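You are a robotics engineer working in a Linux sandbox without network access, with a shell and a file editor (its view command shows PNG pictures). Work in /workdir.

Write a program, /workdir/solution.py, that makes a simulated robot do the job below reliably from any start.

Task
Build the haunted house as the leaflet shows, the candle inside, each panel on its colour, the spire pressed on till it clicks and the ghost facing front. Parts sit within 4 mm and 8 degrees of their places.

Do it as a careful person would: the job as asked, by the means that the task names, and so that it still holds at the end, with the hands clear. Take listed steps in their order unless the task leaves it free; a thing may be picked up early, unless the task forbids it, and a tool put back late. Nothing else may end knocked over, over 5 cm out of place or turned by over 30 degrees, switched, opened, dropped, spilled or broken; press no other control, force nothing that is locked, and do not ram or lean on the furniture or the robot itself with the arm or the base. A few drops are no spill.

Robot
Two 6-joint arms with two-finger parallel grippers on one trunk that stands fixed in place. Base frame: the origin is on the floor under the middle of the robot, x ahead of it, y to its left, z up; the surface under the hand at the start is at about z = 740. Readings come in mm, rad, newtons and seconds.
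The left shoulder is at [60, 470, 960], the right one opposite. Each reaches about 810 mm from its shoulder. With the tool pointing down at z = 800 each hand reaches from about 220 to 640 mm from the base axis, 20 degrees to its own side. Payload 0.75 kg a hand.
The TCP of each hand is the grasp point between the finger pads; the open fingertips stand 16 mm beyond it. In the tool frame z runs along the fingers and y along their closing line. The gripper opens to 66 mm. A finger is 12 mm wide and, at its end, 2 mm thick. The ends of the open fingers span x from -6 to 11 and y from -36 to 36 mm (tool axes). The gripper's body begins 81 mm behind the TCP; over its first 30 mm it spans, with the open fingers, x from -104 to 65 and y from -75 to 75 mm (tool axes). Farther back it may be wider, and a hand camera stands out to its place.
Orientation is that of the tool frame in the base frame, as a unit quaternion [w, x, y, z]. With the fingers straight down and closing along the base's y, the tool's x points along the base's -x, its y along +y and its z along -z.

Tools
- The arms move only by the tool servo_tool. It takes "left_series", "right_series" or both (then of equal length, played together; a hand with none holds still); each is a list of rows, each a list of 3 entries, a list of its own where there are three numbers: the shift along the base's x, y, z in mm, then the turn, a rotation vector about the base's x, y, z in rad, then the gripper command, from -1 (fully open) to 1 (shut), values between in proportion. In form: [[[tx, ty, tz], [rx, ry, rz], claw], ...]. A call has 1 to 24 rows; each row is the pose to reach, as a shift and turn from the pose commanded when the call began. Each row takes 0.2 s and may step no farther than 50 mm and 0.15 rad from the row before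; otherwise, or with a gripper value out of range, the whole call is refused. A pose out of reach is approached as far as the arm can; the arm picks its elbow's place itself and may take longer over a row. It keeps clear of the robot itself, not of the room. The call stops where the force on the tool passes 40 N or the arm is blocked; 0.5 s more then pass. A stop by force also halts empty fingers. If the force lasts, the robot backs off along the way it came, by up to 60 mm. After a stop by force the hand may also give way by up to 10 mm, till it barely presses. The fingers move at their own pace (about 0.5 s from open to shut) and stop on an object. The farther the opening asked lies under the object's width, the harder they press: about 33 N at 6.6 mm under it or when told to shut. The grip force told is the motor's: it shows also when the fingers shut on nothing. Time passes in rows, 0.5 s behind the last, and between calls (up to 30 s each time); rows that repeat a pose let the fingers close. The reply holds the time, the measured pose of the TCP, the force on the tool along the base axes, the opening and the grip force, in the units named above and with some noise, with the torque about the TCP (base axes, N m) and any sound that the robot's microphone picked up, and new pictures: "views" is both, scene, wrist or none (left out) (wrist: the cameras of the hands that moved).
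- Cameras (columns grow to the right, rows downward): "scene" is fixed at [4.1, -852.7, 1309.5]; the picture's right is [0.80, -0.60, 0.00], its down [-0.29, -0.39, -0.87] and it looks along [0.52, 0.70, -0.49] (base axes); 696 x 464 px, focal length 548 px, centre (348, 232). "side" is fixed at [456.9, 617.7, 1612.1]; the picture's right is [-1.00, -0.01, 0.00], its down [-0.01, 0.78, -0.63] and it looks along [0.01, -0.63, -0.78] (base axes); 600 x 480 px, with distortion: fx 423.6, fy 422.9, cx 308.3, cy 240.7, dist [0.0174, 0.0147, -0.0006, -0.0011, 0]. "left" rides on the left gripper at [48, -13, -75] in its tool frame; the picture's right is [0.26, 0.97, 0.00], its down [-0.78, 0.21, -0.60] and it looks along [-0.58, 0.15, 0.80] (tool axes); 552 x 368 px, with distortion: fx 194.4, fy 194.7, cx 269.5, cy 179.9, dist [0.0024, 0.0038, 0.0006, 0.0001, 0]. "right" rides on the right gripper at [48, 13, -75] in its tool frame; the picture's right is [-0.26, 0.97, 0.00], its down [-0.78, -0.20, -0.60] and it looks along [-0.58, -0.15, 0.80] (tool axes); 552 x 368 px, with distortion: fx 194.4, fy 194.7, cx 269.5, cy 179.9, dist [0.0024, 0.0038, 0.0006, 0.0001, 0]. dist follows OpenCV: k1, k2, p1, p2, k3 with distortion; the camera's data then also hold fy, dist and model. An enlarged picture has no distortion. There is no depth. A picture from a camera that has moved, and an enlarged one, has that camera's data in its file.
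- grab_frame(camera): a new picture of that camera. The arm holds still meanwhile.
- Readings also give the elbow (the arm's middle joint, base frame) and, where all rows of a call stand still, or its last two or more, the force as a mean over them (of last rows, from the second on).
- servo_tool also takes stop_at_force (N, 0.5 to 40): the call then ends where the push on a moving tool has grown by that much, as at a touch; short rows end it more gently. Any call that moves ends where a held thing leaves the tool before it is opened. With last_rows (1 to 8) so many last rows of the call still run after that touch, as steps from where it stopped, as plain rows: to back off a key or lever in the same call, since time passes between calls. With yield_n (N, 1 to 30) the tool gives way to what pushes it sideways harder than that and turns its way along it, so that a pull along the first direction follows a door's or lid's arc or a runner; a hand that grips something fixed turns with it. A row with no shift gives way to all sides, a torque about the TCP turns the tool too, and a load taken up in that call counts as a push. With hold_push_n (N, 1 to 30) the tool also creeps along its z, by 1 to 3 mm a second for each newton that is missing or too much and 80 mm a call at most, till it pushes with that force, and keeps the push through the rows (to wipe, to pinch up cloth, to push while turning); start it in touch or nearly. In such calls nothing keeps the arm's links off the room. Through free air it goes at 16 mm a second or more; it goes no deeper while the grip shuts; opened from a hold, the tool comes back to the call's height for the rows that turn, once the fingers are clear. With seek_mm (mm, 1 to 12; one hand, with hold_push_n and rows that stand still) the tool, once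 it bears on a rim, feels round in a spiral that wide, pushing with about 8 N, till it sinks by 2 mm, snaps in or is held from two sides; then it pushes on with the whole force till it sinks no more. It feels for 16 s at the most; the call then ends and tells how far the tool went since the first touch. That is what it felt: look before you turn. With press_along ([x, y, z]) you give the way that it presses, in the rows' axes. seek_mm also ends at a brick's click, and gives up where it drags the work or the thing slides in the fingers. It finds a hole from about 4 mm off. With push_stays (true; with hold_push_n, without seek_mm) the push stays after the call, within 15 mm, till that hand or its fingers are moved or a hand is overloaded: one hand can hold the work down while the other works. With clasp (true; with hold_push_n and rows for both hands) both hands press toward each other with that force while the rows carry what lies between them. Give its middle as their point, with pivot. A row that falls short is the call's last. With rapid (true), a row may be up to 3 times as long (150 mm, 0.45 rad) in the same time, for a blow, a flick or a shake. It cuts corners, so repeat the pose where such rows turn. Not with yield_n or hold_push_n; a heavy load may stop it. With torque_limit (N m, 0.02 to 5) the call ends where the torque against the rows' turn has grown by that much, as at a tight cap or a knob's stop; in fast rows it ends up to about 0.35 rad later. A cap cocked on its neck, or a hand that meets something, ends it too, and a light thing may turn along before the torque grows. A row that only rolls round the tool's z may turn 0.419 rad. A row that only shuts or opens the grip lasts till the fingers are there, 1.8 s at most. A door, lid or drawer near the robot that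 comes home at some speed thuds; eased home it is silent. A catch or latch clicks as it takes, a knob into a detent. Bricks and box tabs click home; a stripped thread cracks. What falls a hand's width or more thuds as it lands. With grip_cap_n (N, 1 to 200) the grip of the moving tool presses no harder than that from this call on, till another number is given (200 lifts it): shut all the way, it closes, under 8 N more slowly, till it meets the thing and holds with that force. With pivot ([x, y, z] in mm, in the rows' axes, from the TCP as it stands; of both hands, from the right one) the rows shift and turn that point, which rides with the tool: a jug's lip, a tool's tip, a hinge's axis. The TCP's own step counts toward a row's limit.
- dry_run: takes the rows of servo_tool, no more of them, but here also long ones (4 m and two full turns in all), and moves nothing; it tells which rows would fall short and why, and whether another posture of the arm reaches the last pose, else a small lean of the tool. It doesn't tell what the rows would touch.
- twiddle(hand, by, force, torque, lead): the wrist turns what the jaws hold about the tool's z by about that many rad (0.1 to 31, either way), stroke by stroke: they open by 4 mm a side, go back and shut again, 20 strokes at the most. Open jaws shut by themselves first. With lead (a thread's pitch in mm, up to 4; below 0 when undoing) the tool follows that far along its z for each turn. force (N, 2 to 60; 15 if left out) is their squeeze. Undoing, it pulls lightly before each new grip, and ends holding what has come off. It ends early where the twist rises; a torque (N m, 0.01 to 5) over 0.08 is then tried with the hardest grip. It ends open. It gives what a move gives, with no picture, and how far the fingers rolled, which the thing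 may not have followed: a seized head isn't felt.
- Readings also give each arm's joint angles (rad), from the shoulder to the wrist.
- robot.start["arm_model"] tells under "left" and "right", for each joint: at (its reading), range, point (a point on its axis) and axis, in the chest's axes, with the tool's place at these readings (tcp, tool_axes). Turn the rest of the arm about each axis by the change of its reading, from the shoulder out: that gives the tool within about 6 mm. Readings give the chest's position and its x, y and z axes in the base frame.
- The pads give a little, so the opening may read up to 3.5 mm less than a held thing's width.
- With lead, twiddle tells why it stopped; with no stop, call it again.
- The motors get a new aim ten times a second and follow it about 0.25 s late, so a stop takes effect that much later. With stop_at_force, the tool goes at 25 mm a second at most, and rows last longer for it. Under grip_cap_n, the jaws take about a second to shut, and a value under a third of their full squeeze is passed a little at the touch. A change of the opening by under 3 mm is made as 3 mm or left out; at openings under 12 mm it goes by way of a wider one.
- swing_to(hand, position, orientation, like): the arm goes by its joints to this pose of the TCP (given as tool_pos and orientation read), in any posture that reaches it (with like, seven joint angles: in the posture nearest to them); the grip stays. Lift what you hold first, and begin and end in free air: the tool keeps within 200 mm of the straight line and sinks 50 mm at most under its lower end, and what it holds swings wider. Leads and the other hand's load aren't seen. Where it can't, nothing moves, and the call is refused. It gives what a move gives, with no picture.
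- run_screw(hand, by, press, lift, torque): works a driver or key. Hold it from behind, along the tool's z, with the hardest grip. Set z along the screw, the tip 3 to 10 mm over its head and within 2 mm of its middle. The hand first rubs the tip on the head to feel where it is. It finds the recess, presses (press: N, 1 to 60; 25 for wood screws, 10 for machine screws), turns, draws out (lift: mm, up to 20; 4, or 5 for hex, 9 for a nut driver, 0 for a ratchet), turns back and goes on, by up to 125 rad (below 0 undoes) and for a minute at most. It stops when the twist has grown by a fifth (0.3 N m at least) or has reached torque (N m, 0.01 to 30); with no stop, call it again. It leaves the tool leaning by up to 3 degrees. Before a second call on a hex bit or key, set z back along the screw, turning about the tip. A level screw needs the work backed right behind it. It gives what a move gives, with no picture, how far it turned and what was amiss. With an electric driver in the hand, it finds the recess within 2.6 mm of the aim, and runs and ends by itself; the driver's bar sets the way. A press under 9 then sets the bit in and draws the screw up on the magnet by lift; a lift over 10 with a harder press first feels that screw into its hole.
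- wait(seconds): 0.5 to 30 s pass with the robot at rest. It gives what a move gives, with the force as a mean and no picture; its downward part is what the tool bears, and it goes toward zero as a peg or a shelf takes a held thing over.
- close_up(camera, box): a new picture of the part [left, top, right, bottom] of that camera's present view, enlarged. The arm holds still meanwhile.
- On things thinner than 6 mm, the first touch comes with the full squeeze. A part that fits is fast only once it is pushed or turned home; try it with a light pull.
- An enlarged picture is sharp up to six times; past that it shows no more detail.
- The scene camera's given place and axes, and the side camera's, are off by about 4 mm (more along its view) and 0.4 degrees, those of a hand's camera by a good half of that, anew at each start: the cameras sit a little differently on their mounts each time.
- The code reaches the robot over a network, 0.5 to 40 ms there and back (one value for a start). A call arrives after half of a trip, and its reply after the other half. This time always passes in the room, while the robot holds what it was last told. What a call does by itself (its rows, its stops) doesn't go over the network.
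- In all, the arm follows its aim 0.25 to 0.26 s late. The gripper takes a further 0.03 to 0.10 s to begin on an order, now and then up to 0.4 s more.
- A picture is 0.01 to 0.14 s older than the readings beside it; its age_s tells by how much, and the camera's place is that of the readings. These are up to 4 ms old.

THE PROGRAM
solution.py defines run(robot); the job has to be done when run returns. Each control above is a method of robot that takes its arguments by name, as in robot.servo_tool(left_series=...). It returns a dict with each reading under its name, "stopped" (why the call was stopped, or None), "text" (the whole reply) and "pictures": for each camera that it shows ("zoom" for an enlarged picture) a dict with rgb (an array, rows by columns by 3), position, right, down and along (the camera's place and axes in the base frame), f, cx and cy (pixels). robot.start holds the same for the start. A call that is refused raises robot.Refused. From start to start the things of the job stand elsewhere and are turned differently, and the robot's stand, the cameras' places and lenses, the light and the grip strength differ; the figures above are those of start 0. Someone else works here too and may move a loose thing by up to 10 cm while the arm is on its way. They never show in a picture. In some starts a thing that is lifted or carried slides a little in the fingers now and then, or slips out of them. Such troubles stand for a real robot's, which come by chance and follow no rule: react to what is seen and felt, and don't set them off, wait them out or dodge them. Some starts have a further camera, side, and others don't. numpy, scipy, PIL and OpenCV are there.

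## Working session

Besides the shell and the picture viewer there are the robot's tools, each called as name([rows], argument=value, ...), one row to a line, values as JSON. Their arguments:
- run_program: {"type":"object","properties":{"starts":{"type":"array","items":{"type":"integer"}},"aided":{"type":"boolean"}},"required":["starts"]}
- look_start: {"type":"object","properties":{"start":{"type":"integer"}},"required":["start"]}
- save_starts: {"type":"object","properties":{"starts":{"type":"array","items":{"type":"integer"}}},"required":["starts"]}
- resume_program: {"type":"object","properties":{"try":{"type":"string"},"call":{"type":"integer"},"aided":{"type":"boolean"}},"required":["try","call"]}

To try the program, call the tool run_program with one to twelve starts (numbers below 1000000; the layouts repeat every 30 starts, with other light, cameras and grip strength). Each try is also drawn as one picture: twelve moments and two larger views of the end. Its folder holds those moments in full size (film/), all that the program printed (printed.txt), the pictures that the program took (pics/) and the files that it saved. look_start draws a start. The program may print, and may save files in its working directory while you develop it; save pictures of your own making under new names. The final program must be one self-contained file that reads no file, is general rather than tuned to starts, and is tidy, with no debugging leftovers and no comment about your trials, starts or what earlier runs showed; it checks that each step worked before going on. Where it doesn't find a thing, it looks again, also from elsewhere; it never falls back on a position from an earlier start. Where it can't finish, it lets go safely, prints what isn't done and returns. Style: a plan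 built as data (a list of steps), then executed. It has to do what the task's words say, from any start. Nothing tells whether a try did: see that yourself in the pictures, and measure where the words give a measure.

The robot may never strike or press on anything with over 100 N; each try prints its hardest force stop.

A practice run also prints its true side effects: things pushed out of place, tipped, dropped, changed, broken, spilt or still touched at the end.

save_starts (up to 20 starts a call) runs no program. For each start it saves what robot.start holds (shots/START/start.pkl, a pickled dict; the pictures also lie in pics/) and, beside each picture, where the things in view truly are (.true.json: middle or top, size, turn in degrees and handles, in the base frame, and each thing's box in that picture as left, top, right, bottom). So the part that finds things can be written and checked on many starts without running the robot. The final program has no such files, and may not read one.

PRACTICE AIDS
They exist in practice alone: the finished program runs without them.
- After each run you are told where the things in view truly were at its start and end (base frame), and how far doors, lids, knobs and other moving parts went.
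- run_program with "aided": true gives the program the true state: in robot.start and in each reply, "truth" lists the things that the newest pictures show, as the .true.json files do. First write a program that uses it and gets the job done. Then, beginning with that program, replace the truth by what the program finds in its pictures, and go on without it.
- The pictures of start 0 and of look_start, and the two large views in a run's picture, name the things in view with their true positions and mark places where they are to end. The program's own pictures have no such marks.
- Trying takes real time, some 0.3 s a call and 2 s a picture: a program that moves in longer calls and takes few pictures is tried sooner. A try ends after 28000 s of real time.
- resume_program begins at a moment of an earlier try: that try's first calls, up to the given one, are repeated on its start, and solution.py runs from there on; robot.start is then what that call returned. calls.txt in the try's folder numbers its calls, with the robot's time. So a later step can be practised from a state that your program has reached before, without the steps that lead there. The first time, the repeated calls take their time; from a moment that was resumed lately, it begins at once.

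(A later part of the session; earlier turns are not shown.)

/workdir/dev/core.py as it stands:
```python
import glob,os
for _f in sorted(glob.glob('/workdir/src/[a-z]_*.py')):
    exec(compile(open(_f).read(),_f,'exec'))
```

View /tmp/m.png

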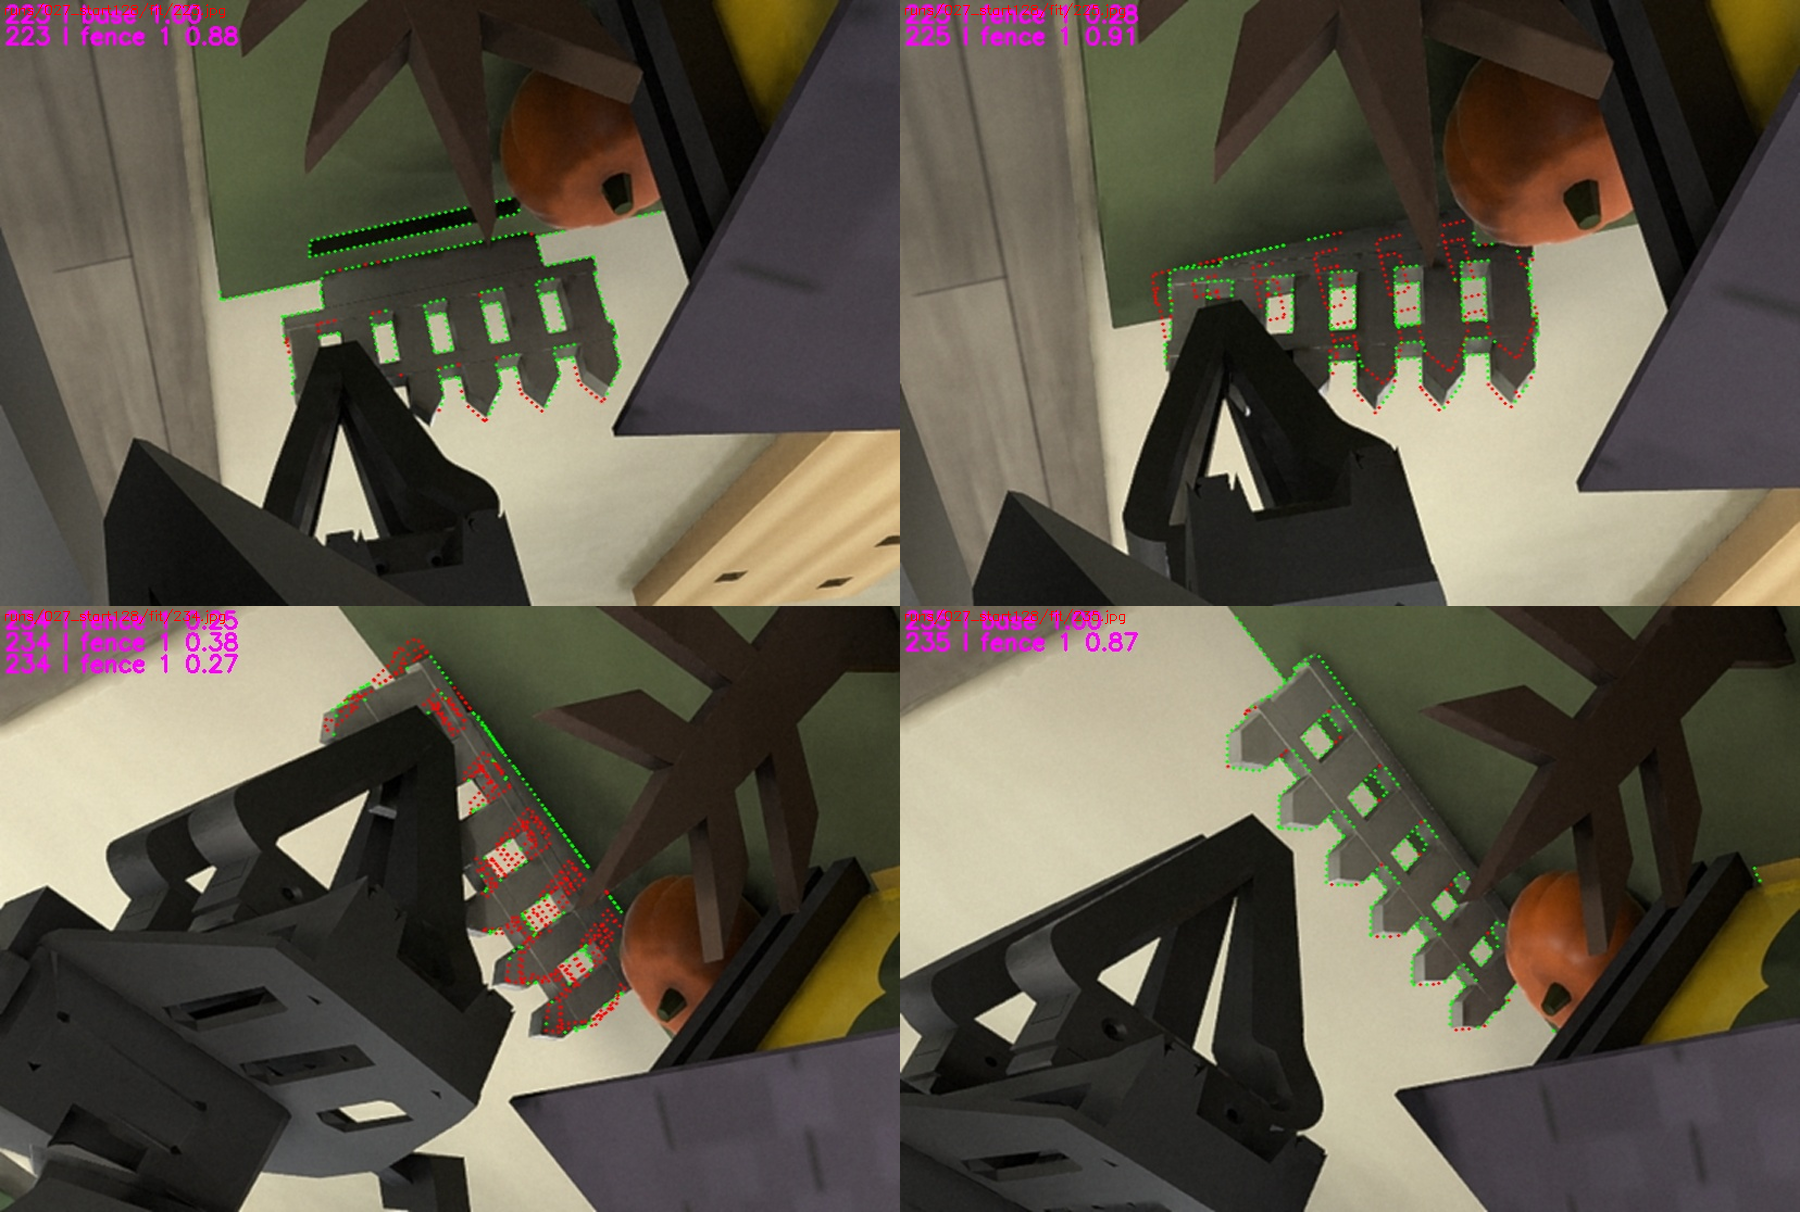

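```bash
cd /workdir; cat src/g_find.py
```

```text
# ---------------------------------------------------------------- finding

def light_and_tint(colours):
    light = colours.mean(-1)
    return light, colours - light[..., None]


class Template:
    """How some parts, taken as one body, look from all round: spots on them with their colours, and a halo."""

    INNER, HALO = 90, 36
    WAYS = np.array([tool_axes(2.39996 * k, np.arccos(1 - (k + 0.5) / 60)) for k in range(120)])

    def __init__(self, parts):
        self.parts, self.model = parts, parts[0][1]
        corners = np.concatenate([apply(T, model.corners) for T, model in parts])
        self.middle = (corners.min(0) + corners.max(0)) / 2
        self.radius = np.linalg.norm(corners - self.middle, axis=1).max()
        solids = [solid for _, model in parts for solid in model.solids]
        self.colours, numbers = np.unique([solid.colour for solid in solids], axis=0, return_inverse=True)
        self.numbers = dict(zip(map(id, solids), numbers.ravel()))

    @functools.lru_cache(None)
    def seen_along(self, way):
        axes, random = self.WAYS[way], np.random.default_rng(0)
        rim = 6 + 0.1 * self.radius
        ticks, pitch = np.linspace(-1, 1, 48, retstep=True)
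        plane = np.stack(np.meshgrid(ticks, ticks), -1).reshape(-1, 2) @ axes[:, :2].T * (self.radius + 1.5 * rim)
        eye, aloft = -500 * axes[:, 2], pose(5000 * UP - self.middle)
        rays = unit(plane - eye)
        depth, solids, _, _ = cast(eye + 5000 * UP, rays, [(None, aloft @ T, model) for T, model in self.parts])
        hits = np.flatnonzero(solids)
        numbers = np.array([self.numbers[solid] for solid in solids[hits]])
        chosen = np.resize(np.argsort(random.exponential(size=len(hits)) * np.sqrt(np.bincount(numbers)[numbers])), self.INNER)
        away = cv2.distanceTransform((solids == 0).reshape(48, 48).astype(np.uint8), cv2.DIST_L2, 3).ravel()
        halo = np.argsort(np.abs(away * pitch * (self.radius + 1.5 * rim) - rim) + 3 * random.random(len(away)))[:self.HALO]
        return self.middle + np.r_[eye + (rays * depth[:, None])[hits[chosen]], plane[halo]], numbers[chosen]

    def spots(self, views):
        """For each view of the body its spots, then its halo, and the numbers of the spots' colours."""
        sights = np.einsum('ni,nij->nj', views[:, :3, :3] @ self.middle + views[:, :3, 3], views[:, :3, :3])
        ways, which = np.unique((sights @ self.WAYS[:, :, 2].T).argmax(1), return_inverse=True)
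        return [np.array(column)[which] for column in zip(*map(self.seen_along, ways))]


class Palette:
    """A picture's colours, balanced on the table, for searching things in it."""

    def __init__(self, picture, camera, scenery):
        self.picture, self.camera, self.maps = picture, camera, {}
        width, height = picture.size
        grid = np.stack(np.meshgrid(np.arange(1.5, width + 2, 4), np.arange(1.5, height + 2, 4)), -1)
        rays = picture.rays(grid.reshape(-1, 2)) @ camera[:3, :3].T
        depth, solids, _, _ = cast(camera[:3, 3], rays, scenery)
        spots = camera[:3, 3] + rays * depth[:, None]
        self.depth = cv2.erode(np.where(solids, depth, 1e4).reshape(grid.shape[:2]), np.ones((2, 2)))
        colours = cv2.GaussianBlur(picture.log, (0, 0), 0.8) - log_colour(TABLE).astype(np.float32)
        bare = (solids == 0) & (spots[:, 0] > 260) & (spots[:, 0] < 640) & (np.abs(spots[:, 1]) < 560)
        light, tint = light_and_tint(sample(cv2.blur(colours, (3, 3)), grid).reshape(-1, 3)[thinned(bare, 900)])
        if len(light) > 100:
            likely = (light > np.percentile(light, 85) - 0.35) * np.exp(-(tint ** 2).sum(1) / 0.15 ** 2)
            kin = (np.linalg.norm(tint[:, None] - tint, axis=-1) < 0.02) * likely
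            table = kin[kin.sum(1).argmax()] > 0
            picture.arm.balance = np.median(light[table]) + np.median(tint[table], axis=0)
        light, self.tint = light_and_tint(colours - picture.arm.balance.astype(np.float32))
        off_tint = (self.tint ** 2).sum(-1)
        table = np.exp(-0.5 * (off_tint / 0.025 ** 2 + (light / 0.3) ** 2))
        self.light = light - cv2.GaussianBlur(light * table, (0, 0), 22) / (cv2.GaussianBlur(table, (0, 0), 22) + 0.005)
        self.no_table = 1 - np.exp(-0.5 * (off_tint / 0.04 ** 2 + (self.light / np.where(self.light > 0, 0.11, 0.4)) ** 2))

    def likeness(self, colour):
        """For each pixel, from 0 to 1, how well it shows this colour."""
        if tuple(colour) not in self.maps:
            light, tint = light_and_tint(colour - log_colour(TABLE))
            off_tint = ((self.tint - tint) ** 2).sum(-1) / (0.045 + 0.25 * norm(tint)) ** 2
            off_light = ((self.light - light) / np.where(self.light > light, 0.3, 0.55)) ** 2
            self.maps[tuple(colour)] = (np.exp(-0.5 * (off_tint + off_light)) * self.no_table).astype(np.float32)
        return self.maps[tuple(colour)]

    def lookup(self, seen):
        """The rows and columns of points in the camera's frame, and how far behind them the known things lie."""
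        pixels = np.rint(self.picture.pixels(seen.astype(np.float32)))
        inside = self.picture.holds(pixels, 0)
        columns, rows = np.moveaxis((pixels * inside[..., None]).astype(int), -1, 0)
        return rows, columns, inside * self.depth[rows // 4, columns // 4] - np.linalg.norm(seen, axis=-1)

    def scores(self, template, poses):
        """How well the template's colours show at each pose, and end at its outline."""
        views = inverse(self.camera) @ poses
        points, numbers = template.spots(views)
        rows, columns, behind = self.lookup(points @ views[:, :3, :3].transpose(0, 2, 1) + views[:, None, :3, 3])
        maps, n = np.array([self.likeness(colour) for colour in template.colours]), template.INNER
        inner = ((behind[:, :n] > -8) * (maps[numbers, rows[:, :n], columns[:, :n]] - 0.15)).mean(1)
        halo, bare, at = behind[:, n:] > -40, behind[:, n:] > 3000, (rows[:, n:], columns[:, n:])
        outer = ((halo * np.maximum(maps.max(0)[at], 0.6 * bare * self.no_table[at])).sum(1) + 1) / (halo.sum(1) + 2)
        return inner - outer * min(1.0, 45 / template.radius)

    def sightings(self, template, level=TABLE_Z, near=None, most=3):
        """The likeliest poses of a thing that rests at this level, anywhere or near a point, with their scores."""
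        model = template.model
        step, random = max(5.0, model.radius / 9), np.random.default_rng(3)
        places = np.stack(np.meshgrid(np.arange(*TABLE_X, step), np.arange(*TABLE_Y, step), [level]), -1).reshape(-1, 3)
        if near is not None:
            places = places[np.linalg.norm(places[:, :2] - near[:2], axis=1) < 170]
        likeness = cv2.GaussianBlur(np.max([self.likeness(colour) for colour in template.colours], axis=0), (0, 0), 3)
        trials = []
        for lean, rest in zip(model.leans, model.rests):
            rows, columns, behind = self.lookup(apply(inverse(self.camera), places + apply(rest, model.middle)))
            chosen = places[thinned((behind > -8) * likeness[rows, columns] > 0.12, 1500)]
            turns = 1 if lean else model.turns
            for yaw in np.arange(0, 360 / turns, 18) if turns else [0]:
                trials.append(flat_poses(chosen, np.full(len(chosen), yaw * DEG)) @ rest)
        trials = np.concatenate(trials)
        if not len(trials):
            return []
        scores = np.concatenate([self.scores(template, trials[k:k + 2000]) for k in range(0, len(trials), 2000)])
        found = []
        while len(found) < 2 * most and scores.max() > -0.15:
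            T = trials[scores.argmax()]
            apart = np.linalg.norm(trials[:, :3, 3] - T[:3, 3], axis=1) / model.radius
            scores[apart + np.linalg.norm(trials[:, :3, :3] - T[:3, :3], axis=(1, 2)) / 2 < 0.9] = -1
            for size in (0.7, 0.4, 0.2, 0.1):
                noise = random.normal(size=(80, 3)) * size * (np.arange(80) > 0)[:, None]
                middle = apply(T, model.middle)
                nearby = flat_poses(middle + noise * [step, step, 0], noise[:, 2] * 15 * DEG) @ pose(-middle) @ T
                rated = self.scores(template, nearby)
                T = nearby[rated.argmax()]
            found.append((rated.max(), T))
        found.sort(key=lambda entry: -entry[0])
        return [(score, T) for k, (score, T) in enumerate(found)
                if not any(norm((T - other)[:3, 3]) < 0.4 * model.radius and np.allclose(T[:3, :3], other[:3, :3], atol=0.4)
                           for _, other in found[:k])][:most]


def patch(middle, length, width):
    return np.array([(middle[0] + i * length, middle[1] + j * width, BOARD_Z) for i in (-1, 0, 1) for j in (-1, 0, 1)])


def landmarks(thing, T=None):
    """Some points of a thing, for judging how well it shows."""
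    model = thing.model
    points = model.cloud[thinned(model.cloud[:, 2] >= min(0, model.high[2]) - 0.5, 24)]
    return apply(thing.pose if T is None else T, points)


def around(points, margin):
    return (points + margin * np.r_[np.eye(3), -np.eye(3)][:, None]).reshape(-1, 3)


def support(thing):
    """The thing on the table that this one rides on, or else itself."""
    return support(thing.holder) if isinstance(thing.holder, Thing) else thing


def away_from(seen):
    """A bias against lines of sight that have been used."""
    return lambda sights: sum((4 * np.exp(2 * (sights @ sight - 1)) for sight in seen), np.zeros(len(sights)))


STILL, NUDGED = np.zeros(6), spread(0.8, 0.05, 0.02, 0.4)


class Finder:
    """Calibrates the arms on the base, and finds things and finds them again."""

    OVERVIEWS = [(400, 370), (560, 360), (380, 130), (580, 140), (470, 520), (320, 400)]

    def __init__(self, scene, mover):
        self.scene, self.mover = scene, mover
        self.overviews, self.postures = [], {arm: [] for arm in scene.arms}

    def survey(self):
        scene = self.scene
        for arm in scene.arms:
            arm.get_in_step()
        for arm in scene.arms:
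            self.mover.park(scene.other(arm))
            self.calibrate(arm)
            for x, y in self.OVERVIEWS[:3]:
                self.overview(arm, (x, y * arm.flank))
        for thing in scene.things.values():
            if not thing.found and thing.holder is None:
                self.search(thing)
        corners = np.concatenate([apply(thing.pose, thing.model.corners) for thing in scene.present()])
        scene.floor, scene.front, scene.back = TABLE_Z, corners[:, 0].min(), corners[:, 0].max() + 10
        self.overviews = []

    def calibrate(self, arm):
        """Looks at the base from six unlike postures, which tells how the joints truly stand."""
        base, seen = self.scene.things['base'], 0
        for distance, slope in [(480, 60), (330, 45), (330, 65), (380, 35), (300, 50), (330, 50)] * 2:
            points = landmarks(base) if base.found else patch((460, 0), 150, 150)
            if seen < 6 and self.look_from_elsewhere(arm, points, distance, slope=slope, through=[base]):
                picture = self.scene.picture(arm, points + 0.3 * (points - points.mean(0)) if seen else None)
                seen += base.found and self.track(picture, base, STILL) or self.identify(picture, base)
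        if seen < 4:
            raise Trouble(f'the {arm.side} camera does not find the base')

    def look_from_elsewhere(self, arm, points, distance, **wishes):
        there = self.mover.watch(arm, points, distance, unlike=self.postures[arm][-8:], **wishes)
        self.postures[arm].append(arm.q)
        return there

    def overview(self, arm, middle):
        if self.look_from_elsewhere(arm, patch(middle, 150, 220), 470, slope=60, through=self.scene.present()):
            picture = self.scene.picture(arm, patch(middle, 190, 270))
            hands = [entry for entry in self.scene.scenery(arm) if entry[0] in self.scene.arms]
            self.overviews.append((picture, picture.pose, hands))

    def viewer(self, point):
        """The empty hand that is best placed to look at a point."""
        return max(self.scene.arms, key=lambda arm: arm.flank * point[1] - 1000 * bool(arm.held))

    def sightings(self, palette, thing, near=None, most=3):
        """Where a thing may be by its colours: its scores, holders and poses."""
        scene, family = self.scene, self.scene.family(thing)
        template, space = Template(scene.parts(thing)), Space([(t.pose, t.model) for t in scene.present(family)], 0)
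        found = [(score, None, T) for score, T in palette.sightings(template, near=near, most=most + 2)
                 if space.clearance([(T, thing.model)], 0) > -7]
        rack = scene.things['post rack']
        if thing.name == 'ghost' and rack.found:
            T = rack.pose @ pose(SPARE_HOLE)
            found.append((palette.scores(template, T[None])[0] + 0.3, rack, T))
        return sorted((entry for entry in found if entry[0] > -0.05), key=lambda entry: -entry[0])[:most]

    def identify(self, picture, thing, near=None):
        """Finds a thing in a picture by its colours and then by its outline; True if it is there."""
        scene = self.scene
        palette = Palette(picture, picture.pose, scene.scenery(picture.arm, scene.family(thing)))
        before, fits = (thing.holder, thing.local, thing.placed), []
        for score, holder, T in self.sightings(palette, thing, near):
            local = T if holder is None else inverse(holder.pose) @ T
            thing.put(holder, local, spread(6, 0.5, 1, 7))
            fit = scene.fit(picture, thing, laden=True)
            if fit.sound() and fit.share > 0.6:
                fits.append((fit.share + 0.5 * score, holder, local, fit))
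        if not fits:
            thing.put(*before[:2], spread(2, 0.5, 1, 2))
            thing.placed = before[2]
            return False
        _, holder, local, fit = max(fits, key=lambda entry: entry[0])
        thing.put(holder, local, IN_RACK * 2 if holder else spread(60, 0.3, 0.2 + 2 * (local[2, 2] < 0.99), 30))
        scene.take(picture, thing, fit)
        self.track(picture, thing, STILL)
        return True

    def confirm(self, arm, thing):
        """Whether a thing that was just found also shows along another line of sight; if not, it is forgotten."""
        seen = [self.sight(arm, thing)]
        for slope in (40, 55):
            if self.mover.watch(arm, landmarks(thing), 180 + thing.model.radius, slope=slope, bias=away_from(seen)):
                if self.track(self.scene.picture(arm, around(landmarks(thing), 45)), thing, NUDGED, (1, 4)):
                    return True
                seen.append(self.sight(arm, thing))
        thing.placed = len(seen) == 1
        return thing.placed

    def sight(self, arm, thing):
        return unit(apply(thing.pose, thing.model.middle) - (arm.pose @ arm.eye)[:3, 3])

    def search(self, thing, near=None):
        """Follows up the likeliest sightings in the overviews with a close look, and takes more of them when they run out."""
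        scene, tried, hints, read = self.scene, [], [], 0
        thing.placed = False
        flanks = (1, -1) if near is None or near[1] > 0 else (-1, 1)
        places = [(x, y * flank) for x, y in self.OVERVIEWS[3:] + self.OVERVIEWS[:3] for flank in flanks]
        places = places if near is None else [near] * 3 + sorted(places, key=lambda place: norm(near[:2] - place))[:6]
        while True:
            for picture, camera, hands in self.overviews[read:]:
                known = [(other, other.pose, other.model) for other in scene.present()]
                hints += self.sightings(Palette(picture, camera, hands + known), thing)
            read = len(self.overviews)
            hints = [hint for hint in hints if sum(norm(hint[2][:3, 3] - spot) < 45 for spot in tried) < 1 + (hint[0] > 0.3)]
            if hints and len(tried) < 4 + read:
                T = max(hints, key=lambda hint: hint[0])[2]
                tried.append(T[:3, 3])
                arm, points = self.viewer(T[:3, 3]), landmarks(thing, T)
                if self.look_from_elsewhere(arm, points, 200 + thing.model.radius, slope=45):
                    if self.identify(scene.picture(arm, around(points, 45)), thing, T[:3, 3]) and self.confirm(arm, thing):
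                        return True
            elif places:
                place = places.pop(0)
                self.overview(self.viewer(place), place)
            else:
                return False

    def find_again(self, thing):
        """Looks for a thing, and first for what it rides on, where it was last and then farther round."""
        if support(thing) is not thing and not self.find_again(support(thing)):
            return False
        place = apply(thing.pose, thing.model.middle)
        arm = self.viewer(place)
        self.mover.park(self.scene.other(arm))
        for slope in (50, 35) if thing.placed else ():
            if self.look_from_elsewhere(arm, landmarks(thing), 220 + thing.model.radius, slope=slope):
                picture = self.scene.picture(arm, around(landmarks(thing), 100))
                if self.track(picture, thing, NUDGED if thing.holder is None else IN_RACK) or self.identify(picture, thing, place):
                    break
        else:
            self.overviews = []
            if not self.search(thing, place if place[2] > 0.5 * TABLE_Z else None):
                return False
        thing.missed = False
        return True

    def track(self, picture, thing, doubt, scales=(1, 4, 10)):
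        """Measures a thing that may have shifted by about this much, or by a good deal more if that fits better."""
        scene, belief, needed = self.scene, self.scene.belief, 0.0
        before, best = belief.cover, (None, belief.cover)
        for scale in scales if doubt.any() else (1,):
            belief.cover = before.copy()
            thing.loosen(scale * doubt)
            fit = scene.fit(picture, thing)
            if fit.sound(expected=scale <= 1) and fit.share > needed:
                best, needed = (fit, belief.cover), fit.share + 0.15
            needed = max(needed, 0.8)
            if needed > 1:
                break
        fit, belief.cover = best
        if fit:
            scene.take(picture, thing, fit)
            if thing.name == 'ghost' and not thing.model.turns:
                self.find_face(picture, thing)
        return bool(fit)

    def find_face(self, picture, ghost):
        """Tries the ghost's turns for one at which dark eyes and mouth show with white above and below."""
        yaws = np.arange(0, 360, 3) * DEG
        poses = ghost.pose @ flat_poses(np.zeros((len(yaws), 3)), yaws)
        spots = np.array([[apply(T, FACE + height * UP) for height in (0, -5, 5)] for T in poses])
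        rays = spots - picture.pose[:3, 3]
        depth = cast(picture.pose[:3, 3], unit(rays).reshape(-1, 3), self.scene.scenery(picture.arm, [ghost]))[0]
        pixels = picture.pixels(apply(inverse(picture.pose), spots))
        shown = ((depth.reshape(rays.shape[:-1]) > np.linalg.norm(rays, axis=-1)) & picture.holds(pixels)).all(1)
        shown &= np.einsum('nij,kj,nki->nk', poses[:, :3, :3], unit(FACE * [1, 1, 0]), unit(rays[:, 0])) < -0.35
        light = sample(cv2.GaussianBlur(picture.log, (0, 0), 1.2), pixels).mean(-1)
        dark = np.clip(light[:, 1:].min(1) - light[:, 0], 0, 1.5)
        best = (shown * (dark - 0.35)).sum(1).argmax()
        if (dark[best][shown[best]] > 0.45).sum() >= max(2, shown[best].sum()):
            ghost.model = ghost_model(True)
            ghost.put(ghost.holder, ghost.local @ flat_pose(0, 0, 0, yaws[best]), spread(1, 0.5, 1, 1))
            self.scene.belief.loosen(ghost.span, np.diag(spread(0, 0, 0, 4) ** 2))
            self.track(picture, ghost, STILL)
```

```bash
cd /workdir; cat src/e_scene.py; sed -n 120,190p src/f_move.py
```

```text
# ---------------------------------------------------------------- the scene

class Space:
    """Obstacles: some posed models, a floor, the robot's stand and the leaflet leaning back behind the things."""

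    def __init__(self, posed, floor=TABLE_Z, back=np.inf):
        self.points = np.concatenate([np.zeros((0, 3))] + [apply(T, model.cloud) for T, model in posed]).T
        self.broad = [(inverse(T), solid) for T, model in posed for solid in model.solids if solid.radius > 60]
        self.floor, self.back = floor, back

    def leeway(self, poses, model):
        """How far a model in these poses keeps from the floor, the leaflet and the robot's stand and shoulders."""
        x, y, z = (poses[..., k, :3] @ model.corners.T + poses[..., k, 3:] for k in range(3))
        rooms = [z - self.floor, self.back - x + 0.52 * (z - TABLE_Z), np.maximum(x - 180, z - 865),
                 np.maximum(np.hypot(x - 60, np.abs(y) - 470) - 85, z - 1005), x - 60 + 1000 * (model is FOREARM)]
        return np.min(rooms, axis=0).min(-1)

    def clearance(self, body, enough=15.0):
        """How far these posed models keep from the obstacles; at most enough."""
        least = enough
        for T, model in body:
            corners = apply(T, model.corners)
            low, high = corners.min(0), corners.max(0)
            least = min(least, self.leeway(T, model))
            near = ((self.points > low[:, None] - least) & (self.points < high[:, None] + least)).all(0)
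            if near.any():
                near = T[:3, :3].T @ (self.points[:, near] - T[:3, 3:])
                for solid in model.solids:
                    close = (np.abs(near - solid.middle[:, None]) < solid.half[:, None] + least).all(0)
                    if close.any():
                        least = min(least, solid.distance(near[:, close].T).min())
                for view, solid in self.broad:
                    least = min(least, solid.distance(apply(view, corners)).min())
            if least < 0:
                break
        return least


TABLE_X, TABLE_Y = (185, 740), (-680, 680)
FIT_NOISE = spread(0.15, 0.15, 0.06, 0.06)
IN_RACK = spread(0.7, 0.4, 2.2, 2)


class Scene:
    """The arms and the things, and looking at them."""

    def __init__(self, robot):
        self.robot, self.belief = robot, Belief()
        self.arms = [Arm(robot, self.belief, side) for side in ('left', 'right')]
        self.things = {name: Thing(self.belief, name, model) for name, model in kit().items()}
        self.floor, self.front, self.back = TABLE_Z + 145, TABLE_X[0], np.inf
        for rack, parts in RACKED.items():
            for name, place in parts.items():
                self.things[name].put(self.things[rack], pose(place), IN_RACK)

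    def other(self, arm):
        return self.arms[arm is self.arms[0]]

    def present(self, but=()):
        return [thing for thing in self.things.values() if thing.found and thing not in but]

    def family(self, thing):
        """The thing and all that rides on it."""
        children = [child for child in self.things.values() if child.placed and child.holder is thing]
        return [thing] + [member for child in children for member in self.family(child)]

    def parts(self, thing):
        """The models of a thing's family, posed in its frame."""
        frame = inverse(thing.pose)
        return [(frame @ member.pose, member.model) for member in self.family(thing)]

    def space(self, but=(), more=()):
        """The obstacles that stand still."""
        standing = [(thing.pose, thing.model) for thing in self.present(but) if thing.holder not in self.arms]
        return Space(standing + list(more), self.floor, self.back)

    def scenery(self, viewer, but=()):
        other = self.other(viewer)
        return ([(thing, thing.pose, thing.model) for thing in self.present(but)] + [(other, *limb) for limb in other.body(other.q)]
                + [(viewer, viewer.pose, fingers_model(round(viewer.opening)))])

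    def picture(self, arm, points=None):
        """A picture of this hand's camera, enlarged on these points up to some three pixels a millimetre."""
        lens = arm.lens
        size = np.array(lens['rgb'].shape[1::-1])
        low, high = np.zeros(2), size
        if points is not None:
            seen = apply(inverse(arm.pose @ arm.eye), points)
            pixels = np.clip([lens['cx'], lens['cy']] + lens['f'] * seen[:, :2] / np.maximum(seen[:, 2:], 5), 0, size)
            least = max(1 / 6, lens['f'] / max(seen[:, 2].mean(), 5) / 3)
            extent = size * min(max(((np.ptp(pixels, axis=0) + 16) / size).max(), least), 1)
            low = np.clip((pixels.min(0) + pixels.max(0) - extent) / 2, 0, size - extent)
            high = low + extent
        box = [int(round(v)) for v in (*low, *high)]
        return Picture(arm, self.robot.close_up(camera=arm.side, box=box)['pictures']['zoom'])

    def relation(self, picture, thing):
        """How the filter's errors move the thing against the camera, in its own frame."""
        return adjoint(inverse(thing.pose)) @ (thing.jacobian() - picture.arm.jacobian(of_camera=True))

    def fit(self, picture, thing, laden=False):
        """Fits a thing, alone or with all that rides on it, within what is believed."""
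        H, parts, others = self.relation(picture, thing), self.parts(thing), self.scenery(picture.arm, self.family(thing))
        cover, count = H @ self.belief.cover @ H.T + np.diag(4 * FIT_NOISE ** 2), len(parts) if laden else 1
        return picture.fit(parts[:count], thing.pose, cover, lambda T: others + [(None, T @ local, model) for local, model in parts[count:]])

    def take(self, picture, thing, fit):
        """Takes a fit into the filter. A model's size is a little off, which tells most along the view."""
        points = fit.edges.points[fit.good]
        middle, size = points.mean(0), max(4 * points.std(0).max(), 10)
        ray = middle - (inverse(thing.pose) @ picture.pose)[:3, 3]
        noise = np.diag(FIT_NOISE ** 2 + np.r_[0, 0, 0, [(0.4 / size) ** 2] * 3])
        noise[:3, :3] += np.outer(ray, ray) * (0.3 / size) ** 2
        shift = adjoint(pose(middle))
        self.belief.correct(self.relation(picture, thing), fit.twist, fit.information,
                            shift @ noise @ shift.T * (1 + 10 * max(0.95 - fit.share, 0)) ** 2)
    def travel(self, arm, goal, alone=False):
        """Goes to these readings; the other arm makes way if it has to and may."""
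        if not self.go(arm, goal):
            if alone:
                raise Trouble(f'the {arm.side} arm finds no free way')
            self.park(self.scene.other(arm))
            self.travel(arm, goal, alone=True)

    def park(self, arm):
        home = pose((330, arm.flank * 430, 1080), tool_axes(0, 0.15))
        self.travel(arm, arm.posture(home), alone=True)

    def make_way(self, arm, postures):
        """Parks the other arm if it is near this arm's coming postures."""
        other = self.scene.other(arm)
        space = Space(self.laden(other, other.q))
        if any(space.clearance(arm.body(q), 60) < 60 for q in postures):
            self.park(other)

    def vantage(self, arm, points, distance, slope=40, bias=None, unlike=(), obstacles=(), through=()):
        """Readings from which the hand's camera sees these points well, or None.

        It prefers to look down by the slope (degrees), along lines with a low bias, from postures unlike the given
        ones. It keeps clear of further obstacles, and the things named in through do not count as hiding the points.
        """
        sights, axes = views()
        reaches = distance * np.array([0.7, 1.0, 1.35, 1.8])
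        eyes = points.mean(0) - sights[:, None] * reaches[:, None]
        poses = np.tile(np.eye(4), (*eyes.shape[:2], axes.shape[1], 1, 1))
        poses[..., :3, :3] = axes[:, None]
        poses[..., :3, 3] = eyes[:, :, None] - (axes @ arm.eye[:3, 3])[:, None]
        q = arm.chain.angles(poses)
        cost = 0.6 * arm.strain(poses) + 1.5 * np.abs(np.log(reaches / distance))[:, None]
        cost += ((np.arcsin(-sights[:, 2]) / DEG - slope) / 30)[:, None, None] ** 2
        cost += np.linalg.norm((q - arm.q) * LEVERS, axis=-1) / 2500
        if bias:
            cost += bias(sights)[:, None, None]
        for posture in unlike:
            cost += 3 * np.exp(-((q - posture) ** 2 @ [6, 6, 3, 1, 1.5, 1]))
        space = self.space_for(arm, obstacles)
        open_ = np.isfinite(cost)
        cost[open_] += np.where(space.leeway(poses[open_], hand_model(round(arm.opening))) > 35, 0, np.inf)
        cameras = poses[open_] @ arm.eye
        seen = (points - cameras[:, None, :3, 3]) @ cameras[:, :3, :3]
        u, v = (seen[..., :2] / np.maximum(seen[..., 2:], 1)).transpose(2, 0, 1)
        cost[open_] += 4 * ((np.abs(u) > 1.3) | (v < -0.85) | (v > -0.2)).mean(1)
        scenery = [entry for entry in self.scene.scenery(arm, through) if entry[0] is not arm]
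        scenery += [(None, T, model) for T, model in obstacles]
        traced = set()
        for _ in range(400):
            best = np.unravel_index(cost.argmin(), cost.shape)
            if not np.isfinite(cost[best]):
                return None
            if best[:2] in traced:
                posture = arm.posture(poses[best])
                if space.clearance(self.laden(arm, posture), 35) >= 35:
                    return posture
                cost[best] = np.inf
            else:
                traced.add(best[:2])
                rays = points - eyes[best[:2]]
                cost[best[:2]] += 6 * (cast(eyes[best[:2]], unit(rays), scenery)[0] < np.linalg.norm(rays, axis=1) - 4).mean()
        return None

    def watch(self, arm, points, distance, **wishes):
        """Goes to a vantage; False if there is none to be reached."""
        posture = self.vantage(arm, points, distance, **wishes)
        return posture is not None and self.go(arm, posture)
```

```bash
cd /workdir; grep -h "TROUBLE" runs/02[3-7]_*/log.txt | sed 's/^ *[0-9]* TROUBLE //' | sort | uniq -c | sort -rn | head -50; grep "slipped out" runs/*/log.txt
```

```text
     28 the left arm finds no free way
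     22 the ghost is not where it was
     20 the right arm finds no free way
     17 the ghost does not show in the hand
     14 there is no way to move the yellow panel
     12 there is no way to move the pumpkin
     11 the fence 1 has slid in the fingers
      9 the fence 1 is not where it was
      8 there is no way to move the ghost
      6 there is no way to move the orange panel
      6 the pumpkin is not where it was
      5 the orange panel is not where it was
      4 the ceiling is not where it was
      3 the pumpkin slipped out
      3 the candle is not where it was
      2 the tree does not go in
      2 the pumpkin has slid in the fingers
      2 the post 3 has slid in the fingers
      2 the ghost has slid in the fingers
      2 the fence 2 is not where it was
      1 the yellow panel is not where it was
      1 the yellow panel has slid in the fingers
      1 the yellow panel does not go in
      1 the roof is not where it was
      1 the purple panel is not where it was
      1 the purple panel has slid in the fingers
      1 the pumpkin does not show in the hand
      1 the post 3 is not where it was
      1 the post 2 has slid in the fingers
      1 the left arm cannot follow its line
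      1 the green panel is not where it was
      1 the fingers do not get round the yellow panel
      1 the fingers do not get round the purple panel
      1 the fence 2 does not go in
      1 the candle does not go in
runs/027_start125/log.txt: 952 TROUBLE the pumpkin slipped out
runs/027_start134/log.txt:1378 TROUBLE the pumpkin slipped out
runs/027_start134/log.txt:1562 TROUBLE the pumpkin slipped out
```

```bash
cd /workdir; awk '/===== install pumpkin/{f=1} f' runs/027_start134/log.txt | cut -c1-140 | head -60; grep -n "route pumpkin" runs/027_start134/log.txt
```

```text
1305 ===== install pumpkin 598 cpu 66
1310 route pumpkin 7.1 [('right', array([ 334., -130.,  740.])), ('left', array([421., 187., 772.]))]
1323   p184 r pumpkin sh 0.85 n 94 su 0 [-0.5 -0.2 -0.  -0.   0.   0.8]
1323   p184 r pumpkin sh 0.85 n 94 su 0 [-0.5 -0.2  0.   0.  -0.   0.9]
1323   p184 r pumpkin sh 0.85 n 94 su 0 [-0.6 -0.2  0.1  0.  -0.   1.6]
1325   p185 r pumpkin sh 0.86 n 101 su 0 [-0.4 -0.5 -0.2 -0.   0.   0.2]
1327   p186 r pumpkin sh 0.87 n 100 su 0 [-0.2 -0.1 -0.2 -0.   0.   0.1]
1329 reach miss [ 0.3 -0.1  0.6] [-0.1  0.   0.2]
1331 grip 39.2 [ 0.3 -0.   0.6  0.   0.1 -0. ]
1333 lifted [ 1.   0.6 28.7] [ 0.7  0.6 -2.7]
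1334   p187 r pumpkin sh 0.93 n 69 su 0 [-0.2 -0.3  0.7  0.1 -0.  -0. ]
1342   p188 l pumpkin sh 0.97 n 34 su 1 [ 1.2  0.9 -0.8  0.1 -0.1  0. ]
1343   p189 r pumpkin sh 0.96 n 71 su 1 [-0.5 -0.4  0.4 -0.2  0.   0. ]
1344 miss 16 [ -0.6  -0.9 -16.8] [ 0.1  0.2 -0.2]
1346   p190 l pumpkin sh 1.00 n 31 su 0 [ 0.1  0.   0.2  0.3 -0.3 -0.1]
1347   p191 r pumpkin sh 0.88 n 71 su 0 [-0.1 -0.   0.1 -0.2  0.1  0.1]
1347 miss 10 [  0.2  -0.9 -10.2] [-0.1  0.2 -0.1]
1349 miss 6 [-0.8 -2.4 -6.6] [-0.5  0.3 -0.1]
1350 miss 3 [-0.4  0.2 -3.1] [-0.  -0.1  0.1]
1351    at 0 left [ 0.  -0.7  0.1] [ 0.2 -0.4  2.5]
1352   p192 l pumpkin sh 0.88 n 29 su 0 [ 0.2  0.1  0.   0.1 -0.2 -0.1]
1352 is down [ 0.2 -0.7  0.1 -0.1 -0.1 -0.3]
1357   p193 l pumpkin sh 0.74 n 61 su 0 [-0.8  0.6  0.2 -0.2  0.   0. ]
1357   p193 l pumpkin sh 0.75 n 62 su 0 [-0.9  1.1  0.5 -0.1  0.1 -0.1]
1357   p193 l pumpkin sh 0.75 n 63 su 0 [-1.1  2.1  1.1  0.  -0.  -2.1]
1358   p194 r pumpkin sh 0.87 n 96 su 0 [ 0.3 -0.5 -0.5  0.3  0.   0.1]
1358 route pumpkin 2.2 [('left', array([421., 187., 772.]))]
1371   p195 l pumpkin sh 0.89 n 98 su 1 [-0.2  1.2 -0.4 -0.  -0.   0. ]
1373   p196 l pumpkin sh 0.86 n 97 su 1 [-0.3  0.5  0.4 -0.1  0.  -0.1]
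1375 reach miss [-0.4 -0.9  0.2] [ 0.1 -0.1 -0.2]
1376 grip 38.1 [-0.3 -0.   0.2 -0.   0.1  0. ]
1378   STOP left stopped in row 9 (left hand): the held thing left the tool; the commanded pose is now the measured one opening 0.0 [ 332.6 
1378 TROUBLE the pumpkin slipped out
1393   p198 r pumpkin sh 0.42 n 42 su 1 [ 3.5 -1.2  0.5 -0.   0.   0.2]
1393   p198 r pumpkin sh 0.45 n 45 su 4 [  0.5 -11.5   0.1   0.    0.    0.3]
1393   p198 r pumpkin sh 0.44 n 46 su 5 [11.7  4.8  0.8  0.   0.1  1.7]
1403   p199 r pumpkin sh 0.49 n 70 su 1 [ 2.8  1.2  0.9 -0.1 -0.   0.1]
1404   p199 r pumpkin sh 0.47 n 63 su 4 [ 8.2  5.3  0.9 -0.1 -0.   1.6]
1404   p199 r pumpkin sh 0.50 n 69 su 4 [-11.1  -3.4   0.6  -0.1  -0.1   2.7]
1433 search pumpkin False
1441   p209 r pumpkin sh 0.60 n 57 su 0 [ 2.4 -0.5  0.4  0.1  0.1 -1.2]
1441   p209 r pumpkin sh 0.62 n 59 su 2 [-7.1  2.8  0.5  0.1  0.1  1.7]
1441   p209 r pumpkin sh 0.67 n 62 su 0 [ 0.2 -0.1  0.4  0.   0.  -0.4]
1447   p210 r pumpkin sh 0.70 n 71 su 6 [ 3.  -2.3  1.1 -0.1 -0.1  0.7]
1447   p210 r pumpkin sh 0.67 n 70 su 2 [ 3.5 -2.7  0.5 -0.  -0.   0.4]
1447 search pumpkin True
1448 route pumpkin 2.2 [('left', array([421., 187., 772.]))]
1459   p211 l pumpkin sh 0.64 n 74 su 1 [ 0.9 -0.7  0.4 -0.1 -0.  -0.2]
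1459   p211 l pumpkin sh 0.64 n 73 su 0 [ 1.  -0.8  0.1 -0.  -0.  -0.3]
1459   p211 l pumpkin sh 0.62 n 71 su 0 [ 1.  -0.8  0.1 -0.  -0.  -0.7]
1461   p212 l pumpkin sh 0.57 n 69 su 1 [ 0.3  0.   0.5 -0.  -0.  -0.5]
1461   p212 l pumpkin sh 0.62 n 73 su 1 [ 0.2  0.   0.6 -0.1 -0.  -0.3]
1461   p212 l pumpkin sh 0.62 n 76 su 1 [-0.1  0.2  1.  -0.1 -0.  -0.1]
1463   p213 l pumpkin sh 0.54 n 62 su 0 [-0.2  0.2  0.5 -0.  -0.  -0.2]
1463   p213 l pumpkin sh 0.53 n 62 su 0 [-0.2  0.2  0.5 -0.  -0.  -0.1]
1463   p213 l pumpkin sh 0.56 n 65 su 1 [-0.2  0.2  0.5 -0.1 -0.  -0. ]
1465 TROUBLE the pumpkin is not where it was
1474   p214 r pumpkin sh 0.57 n 37 su 0 [ 0.5  0.7  0.2  0.  -0.   0.1]
1474   p214 r pumpkin sh 0.62 n 40 su 0 [ 0.5  0.9  0.  -0.  -0.   0.1]
1474   p214 r pumpkin sh 0.63 n 41 su 0 [ 0.7  0.8 -0.  -0.  -0.   0. ]
732:1310 route pumpkin 7.1 [('right', array([ 334., -130.,  740.])), ('left', array([421., 187., 772.]))]
757:1358 route pumpkin 2.2 [('left', array([421., 187., 772.]))]
777:1448 route pumpkin 2.2 [('left', array([421., 187., 772.]))]
791:1475 route pumpkin 2.6 [('left', array([421., 187., 772.]))]
816:1526 route pumpkin 1.5 [('left', array([421., 187., 772.]))]
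```

```bash
cd /workdir; cat dev/t24.py; cat dev/t61.py; cat dev/st.py; cat dev/hooks.py | head -120
```

```text
from off import *
import sys
for s in map(int,sys.argv[1:]):
    rb,sc=world(s); ro=Router(sc); th=sc.things; base=th['base']; t0=time.time()
    jobs=[(th[n],flat_pose(*p,y*DEG)) for n,p,y in SEATS if th[n].found]
    c=ro.route(th['candle'],[base.pose@jobs[0][1]])[1]; th['candle'].put(base,jobs[0][1],spread(1,1,1,1)); o=f'{s:2d} c{c:.1f} fr{sc.front:.0f}'
    for host,handle,leash in((base,th['candle'],180),(th['panel rack'],th['purple panel'],44)):
        M,g=ro.best_tow(jobs[1:],host,handle,host.pose,leash,[th['pumpkin']]); d=gap(host.pose,M@host.pose); host.put(None,M@host.pose,spread(1,1,1,1)); o+=' (%d,%d,%d)'%(d[0],d[1],d[5]/DEG)
    o+=' min%d t%.0f '%(apply(base.pose,base.model.corners)[:,0].min(),time.time()-t0)
    pk=th['pumpkin']
    if pk.found and Space([(base.pose,base.model)],0).clearance([(pk.pose,pk.model)])<5: pk.put(base,pose((105,80,0)),spread(1,1,1,1)); o+='aside'
    SE=SEATS.pop(0); r=rehearse(sc); SEATS.insert(0,SE)
    print(o,show([x for x in r if x[1]>3.5 or len(x[2])>1]),flush=True)
from st import *
import sys,time
def fresh(b):
    K=kit()
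    for n,t in b.scene.things.items(): t.model=ghost_model(bool(t.model.turns)) if n=='ghost' else K[n]
    return b
if __name__=='__main__':
  for pat in sys.argv[1:]:
    b=fresh(state(pat)); sc=b.scene; t=sc.things[pat.split('install_')[1].strip('*').replace('_',' ')]; t0=time.time()
    if t.name=='ghost': t.model=ghost_model(True)
    H,c=b.router.route(t,[b.base.pose@b.seats[t]]); print(pat,round(c,1),[(h.arm.side,h.end[:3,3].round()) for h in H],round(time.time()-t0,1))
"load a dumped state offline"
from dbg import *
import core,hooks,sys,types
sys.modules['hh']=core
class R:
    class Refused(Exception): pass
def state(pattern):
    return hooks.load(sorted(glob.glob('/workdir/runs/'+pattern))[0],R())
def follows(run):
    f=open(glob.glob(f'/workdir/runs/{run}/follow.pkl')[0],'rb'); out=[]
    while True:
        try: out.append(pickle.load(f))
        except EOFError: return out
core.L=lambda *a:None
"development logging: wraps the classes in the namespace g"
import time,pickle,os,cv2,numpy as np
def install(g,truth=None):
    t0=time.time(); log=open('log.txt','w'); st=dict(n=0,pic=None,im=None); os.makedirs('fit',exist_ok=True)
    np.set_printoptions(precision=1,suppress=True,linewidth=200)
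    def L(*a): print('%4d'%(time.time()-t0),*a,file=log,flush=True)
    g['L']=L; Scene,Arm,gap,inverse=g['Scene'],g['Arm'],g['gap'],g['inverse']
    def wrap(cls,name,after=None,before=None):
        f=getattr(cls,name)
        def w(self,*a,**k):
            if before: before(self,*a,**k)
            r=f(self,*a,**k)
            if after: after(r,self,*a,**k)
            return r
        setattr(cls,name,w)
    def pic(p,sc,arm,points=None):
        st['n']+=1; p.n=st['n']; p.im=cv2.resize(p.rgb[:,:,::-1],None,fx=1.5,fy=1.5,interpolation=cv2.INTER_CUBIC); cv2.imwrite('fit/%03d.jpg'%p.n,p.im)
        pickle.dump(dict(rgb=cv2.imencode('.png',p.rgb)[1],f=p.f,centre=p.centre,T=p.pose,side=arm.side,hands={a.side:(a.pose,a.opening,a.q) for a in sc.arms},things={t.name:t.pose for t in sc.present()}),open('fit/%03d.pkl'%p.n,'wb'))
    wrap(Scene,'picture',pic)
    def fit(f,sc,p,t,laden=False):
        L('  p%d %s %s sh %.2f n %d su %.0f'%(p.n,p.arm.side[0],t.name,f.share,f.count,f.surprise),gap(t.pose,f.pose)*[1,1,1,57,57,57])
        if f.edges is not None:
            u,_,_=f.edges.drawn(p,inverse(p.pose)@f.pose)
            for q,ok in zip((u+.5)*1.5-.5,f.good): cv2.circle(p.im,(int(q[0]*16),int(q[1]*16)),14,(0,255,0) if ok else (0,0,255),-1,cv2.LINE_AA,4)
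        cv2.putText(p.im,'%d %s %s %.2f'%(p.n,p.arm.side[0],t.name,f.share),(4,20+20*getattr(p,'k',0)),0,.7,(255,0,255),2); p.k=getattr(p,'k',0)+1
        cv2.imwrite('fit/%03d.jpg'%p.n,p.im)
    wrap(Scene,'fit',fit)
    def moved(r,a,reply):
        a.calls=getattr(a,'calls',0)+1
        if a.stopped: L('  STOP',a.side,a.stopped)
        for line in reply['text'].split('\n'):
            if 'sound' in line.lower() or 'click' in line.lower() or 'thud' in line.lower(): L('  SOUND',line[:200])
    def moved0(a,reply):
        if reply['stopped']: L('  STOP',a.side,reply['stopped'],'opening',reply[a.side+'_opening'],a.pose[:3,3])
        for line in reply['text'].split('\n'):
            if any(w in line.lower() for w in('sound','click','thud','hear')): L('  SOUND',line[:200])
    wrap(Arm,'moved',None,moved0)
    rec=open('follow.pkl','wb'); f0=Arm.follow
    def follow(a,path,free=True,push=np.zeros(3),rest=1):
        q0,l0,bs=a.q.copy(),a.lag(),0; r=f0(a,path,free,push,rest)
        pickle.dump(dict(side=a.side,q0=q0,lag0=l0,path=np.array(path),q=a.q,lag=a.lag(),shift=bs,band=a.band(a.q),free=free,push=push,held=a.held and a.held.name,w=a.chain.weight(a.q),t=time.time()-t0,force=a.force),rec); rec.flush()
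        return r
    Arm.follow=follow
    return wrap,L

class Counted:
    "counts the calls, for resuming"
    def __init__(s,robot,n=0): s.__dict__.update(robot=robot,n=n,start=robot.start,Refused=robot.Refused)
    def __getattr__(s,k):
        f=getattr(s.robot,k)
        def w(*a,**kw):
            s.n+=1
            return f(*a,**kw)
        return w

import sys,types,traceback
def as_module(g):
    m=types.ModuleType('hh'); m.__dict__.update(g); sys.modules['hh']=m
    for v in g.values():
        if isinstance(v,type) and v.__module__==g['__name__']: v.__module__='hh'
def dump(name,robot,obj):
    class P(pickle.Pickler):
        def persistent_id(s,o): return 'robot' if o is robot else None
    os.makedirs('state',exist_ok=True)
    P(open('state/%04d_%s.pkl'%(robot.n,name.replace(' ','_')),'wb')).dump(obj)
def load(path,robot):
    class U(pickle.Unpickler):
        def persistent_load(s,k): return robot
    robot.n=int(os.path.basename(path)[:4])
    return U(open(path,'rb')).load()
def main(g,robot,run,resume):
    wrap,L0=install(g); robot=Counted(robot); as_module(g); B=g['Builder']; gap,inverse=g['gap'],g['inverse']; t0=time.time()
    def L(*a):
        if a[0]=='=====':
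            dump(a[1]+'_'+a[2],robot,a[3]); a=a[:3]+(robot.n,'cpu',int(time.process_time()))
        L0(*a)
    g['L']=L
    wrap(g['Finder'],'search',lambda r,f,t,near=None:L('search',t.name,r))
    def installed(r,b,step):
        t=b.scene.things[step.part]; S=b.base.pose@b.seats[t]
        L('PLACED',t.name,min((gap(T,S)*[1,1,1,57,57,57] for T in t.model.alike(t.pose,180)),key=lambda x:np.abs(x[3:]).sum()))
    wrap(B,'install',installed)
    if resume:
        import glob
        off=lambda f:sum(np.abs(a.q-np.array(robot.start[a.side+'_joint angles'])[[0,1,3,4,5,6]]).sum() for a in load(f,robot).scene.arms)
        resume=min([f for p in resume.split(',') for f in glob.glob('/workdir/runs/'+p)],key=off); L0('resume',resume,off(resume))
        b=load(resume,robot); fresh=g['kit']()
        for n,t in b.scene.things.items(): t.model=g['ghost_model'](bool(t.model.turns)) if n=='ghost' else fresh[n]
        b.handler.vantages={t:[] for t in b.scene.things.values()}
        b.seats={b.scene.things[s.part]:g['flat_pose'](*s.seat[:3],s.seat[3]*g['DEG']) for s in g['PLAN'] if s.seat}
        g['Builder']=lambda robot,plan:b
        k=[(s.action+'_'+s.part).replace(' ','_') for s in g['PLAN']].index(os.path.basename(resume)[5:-4]); g['PLAN']=g['PLAN'][k:k+int(open('/workdir/dev/nsteps').read())]
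    try: run(robot)
    except Exception:
        L(traceback.format_exc()); print(traceback.format_exc()[-600:])
    L('END',robot.n,'cpu',int(time.process_time())); print('time',int(time.time()-t0),'cpu',int(time.process_time()))
```

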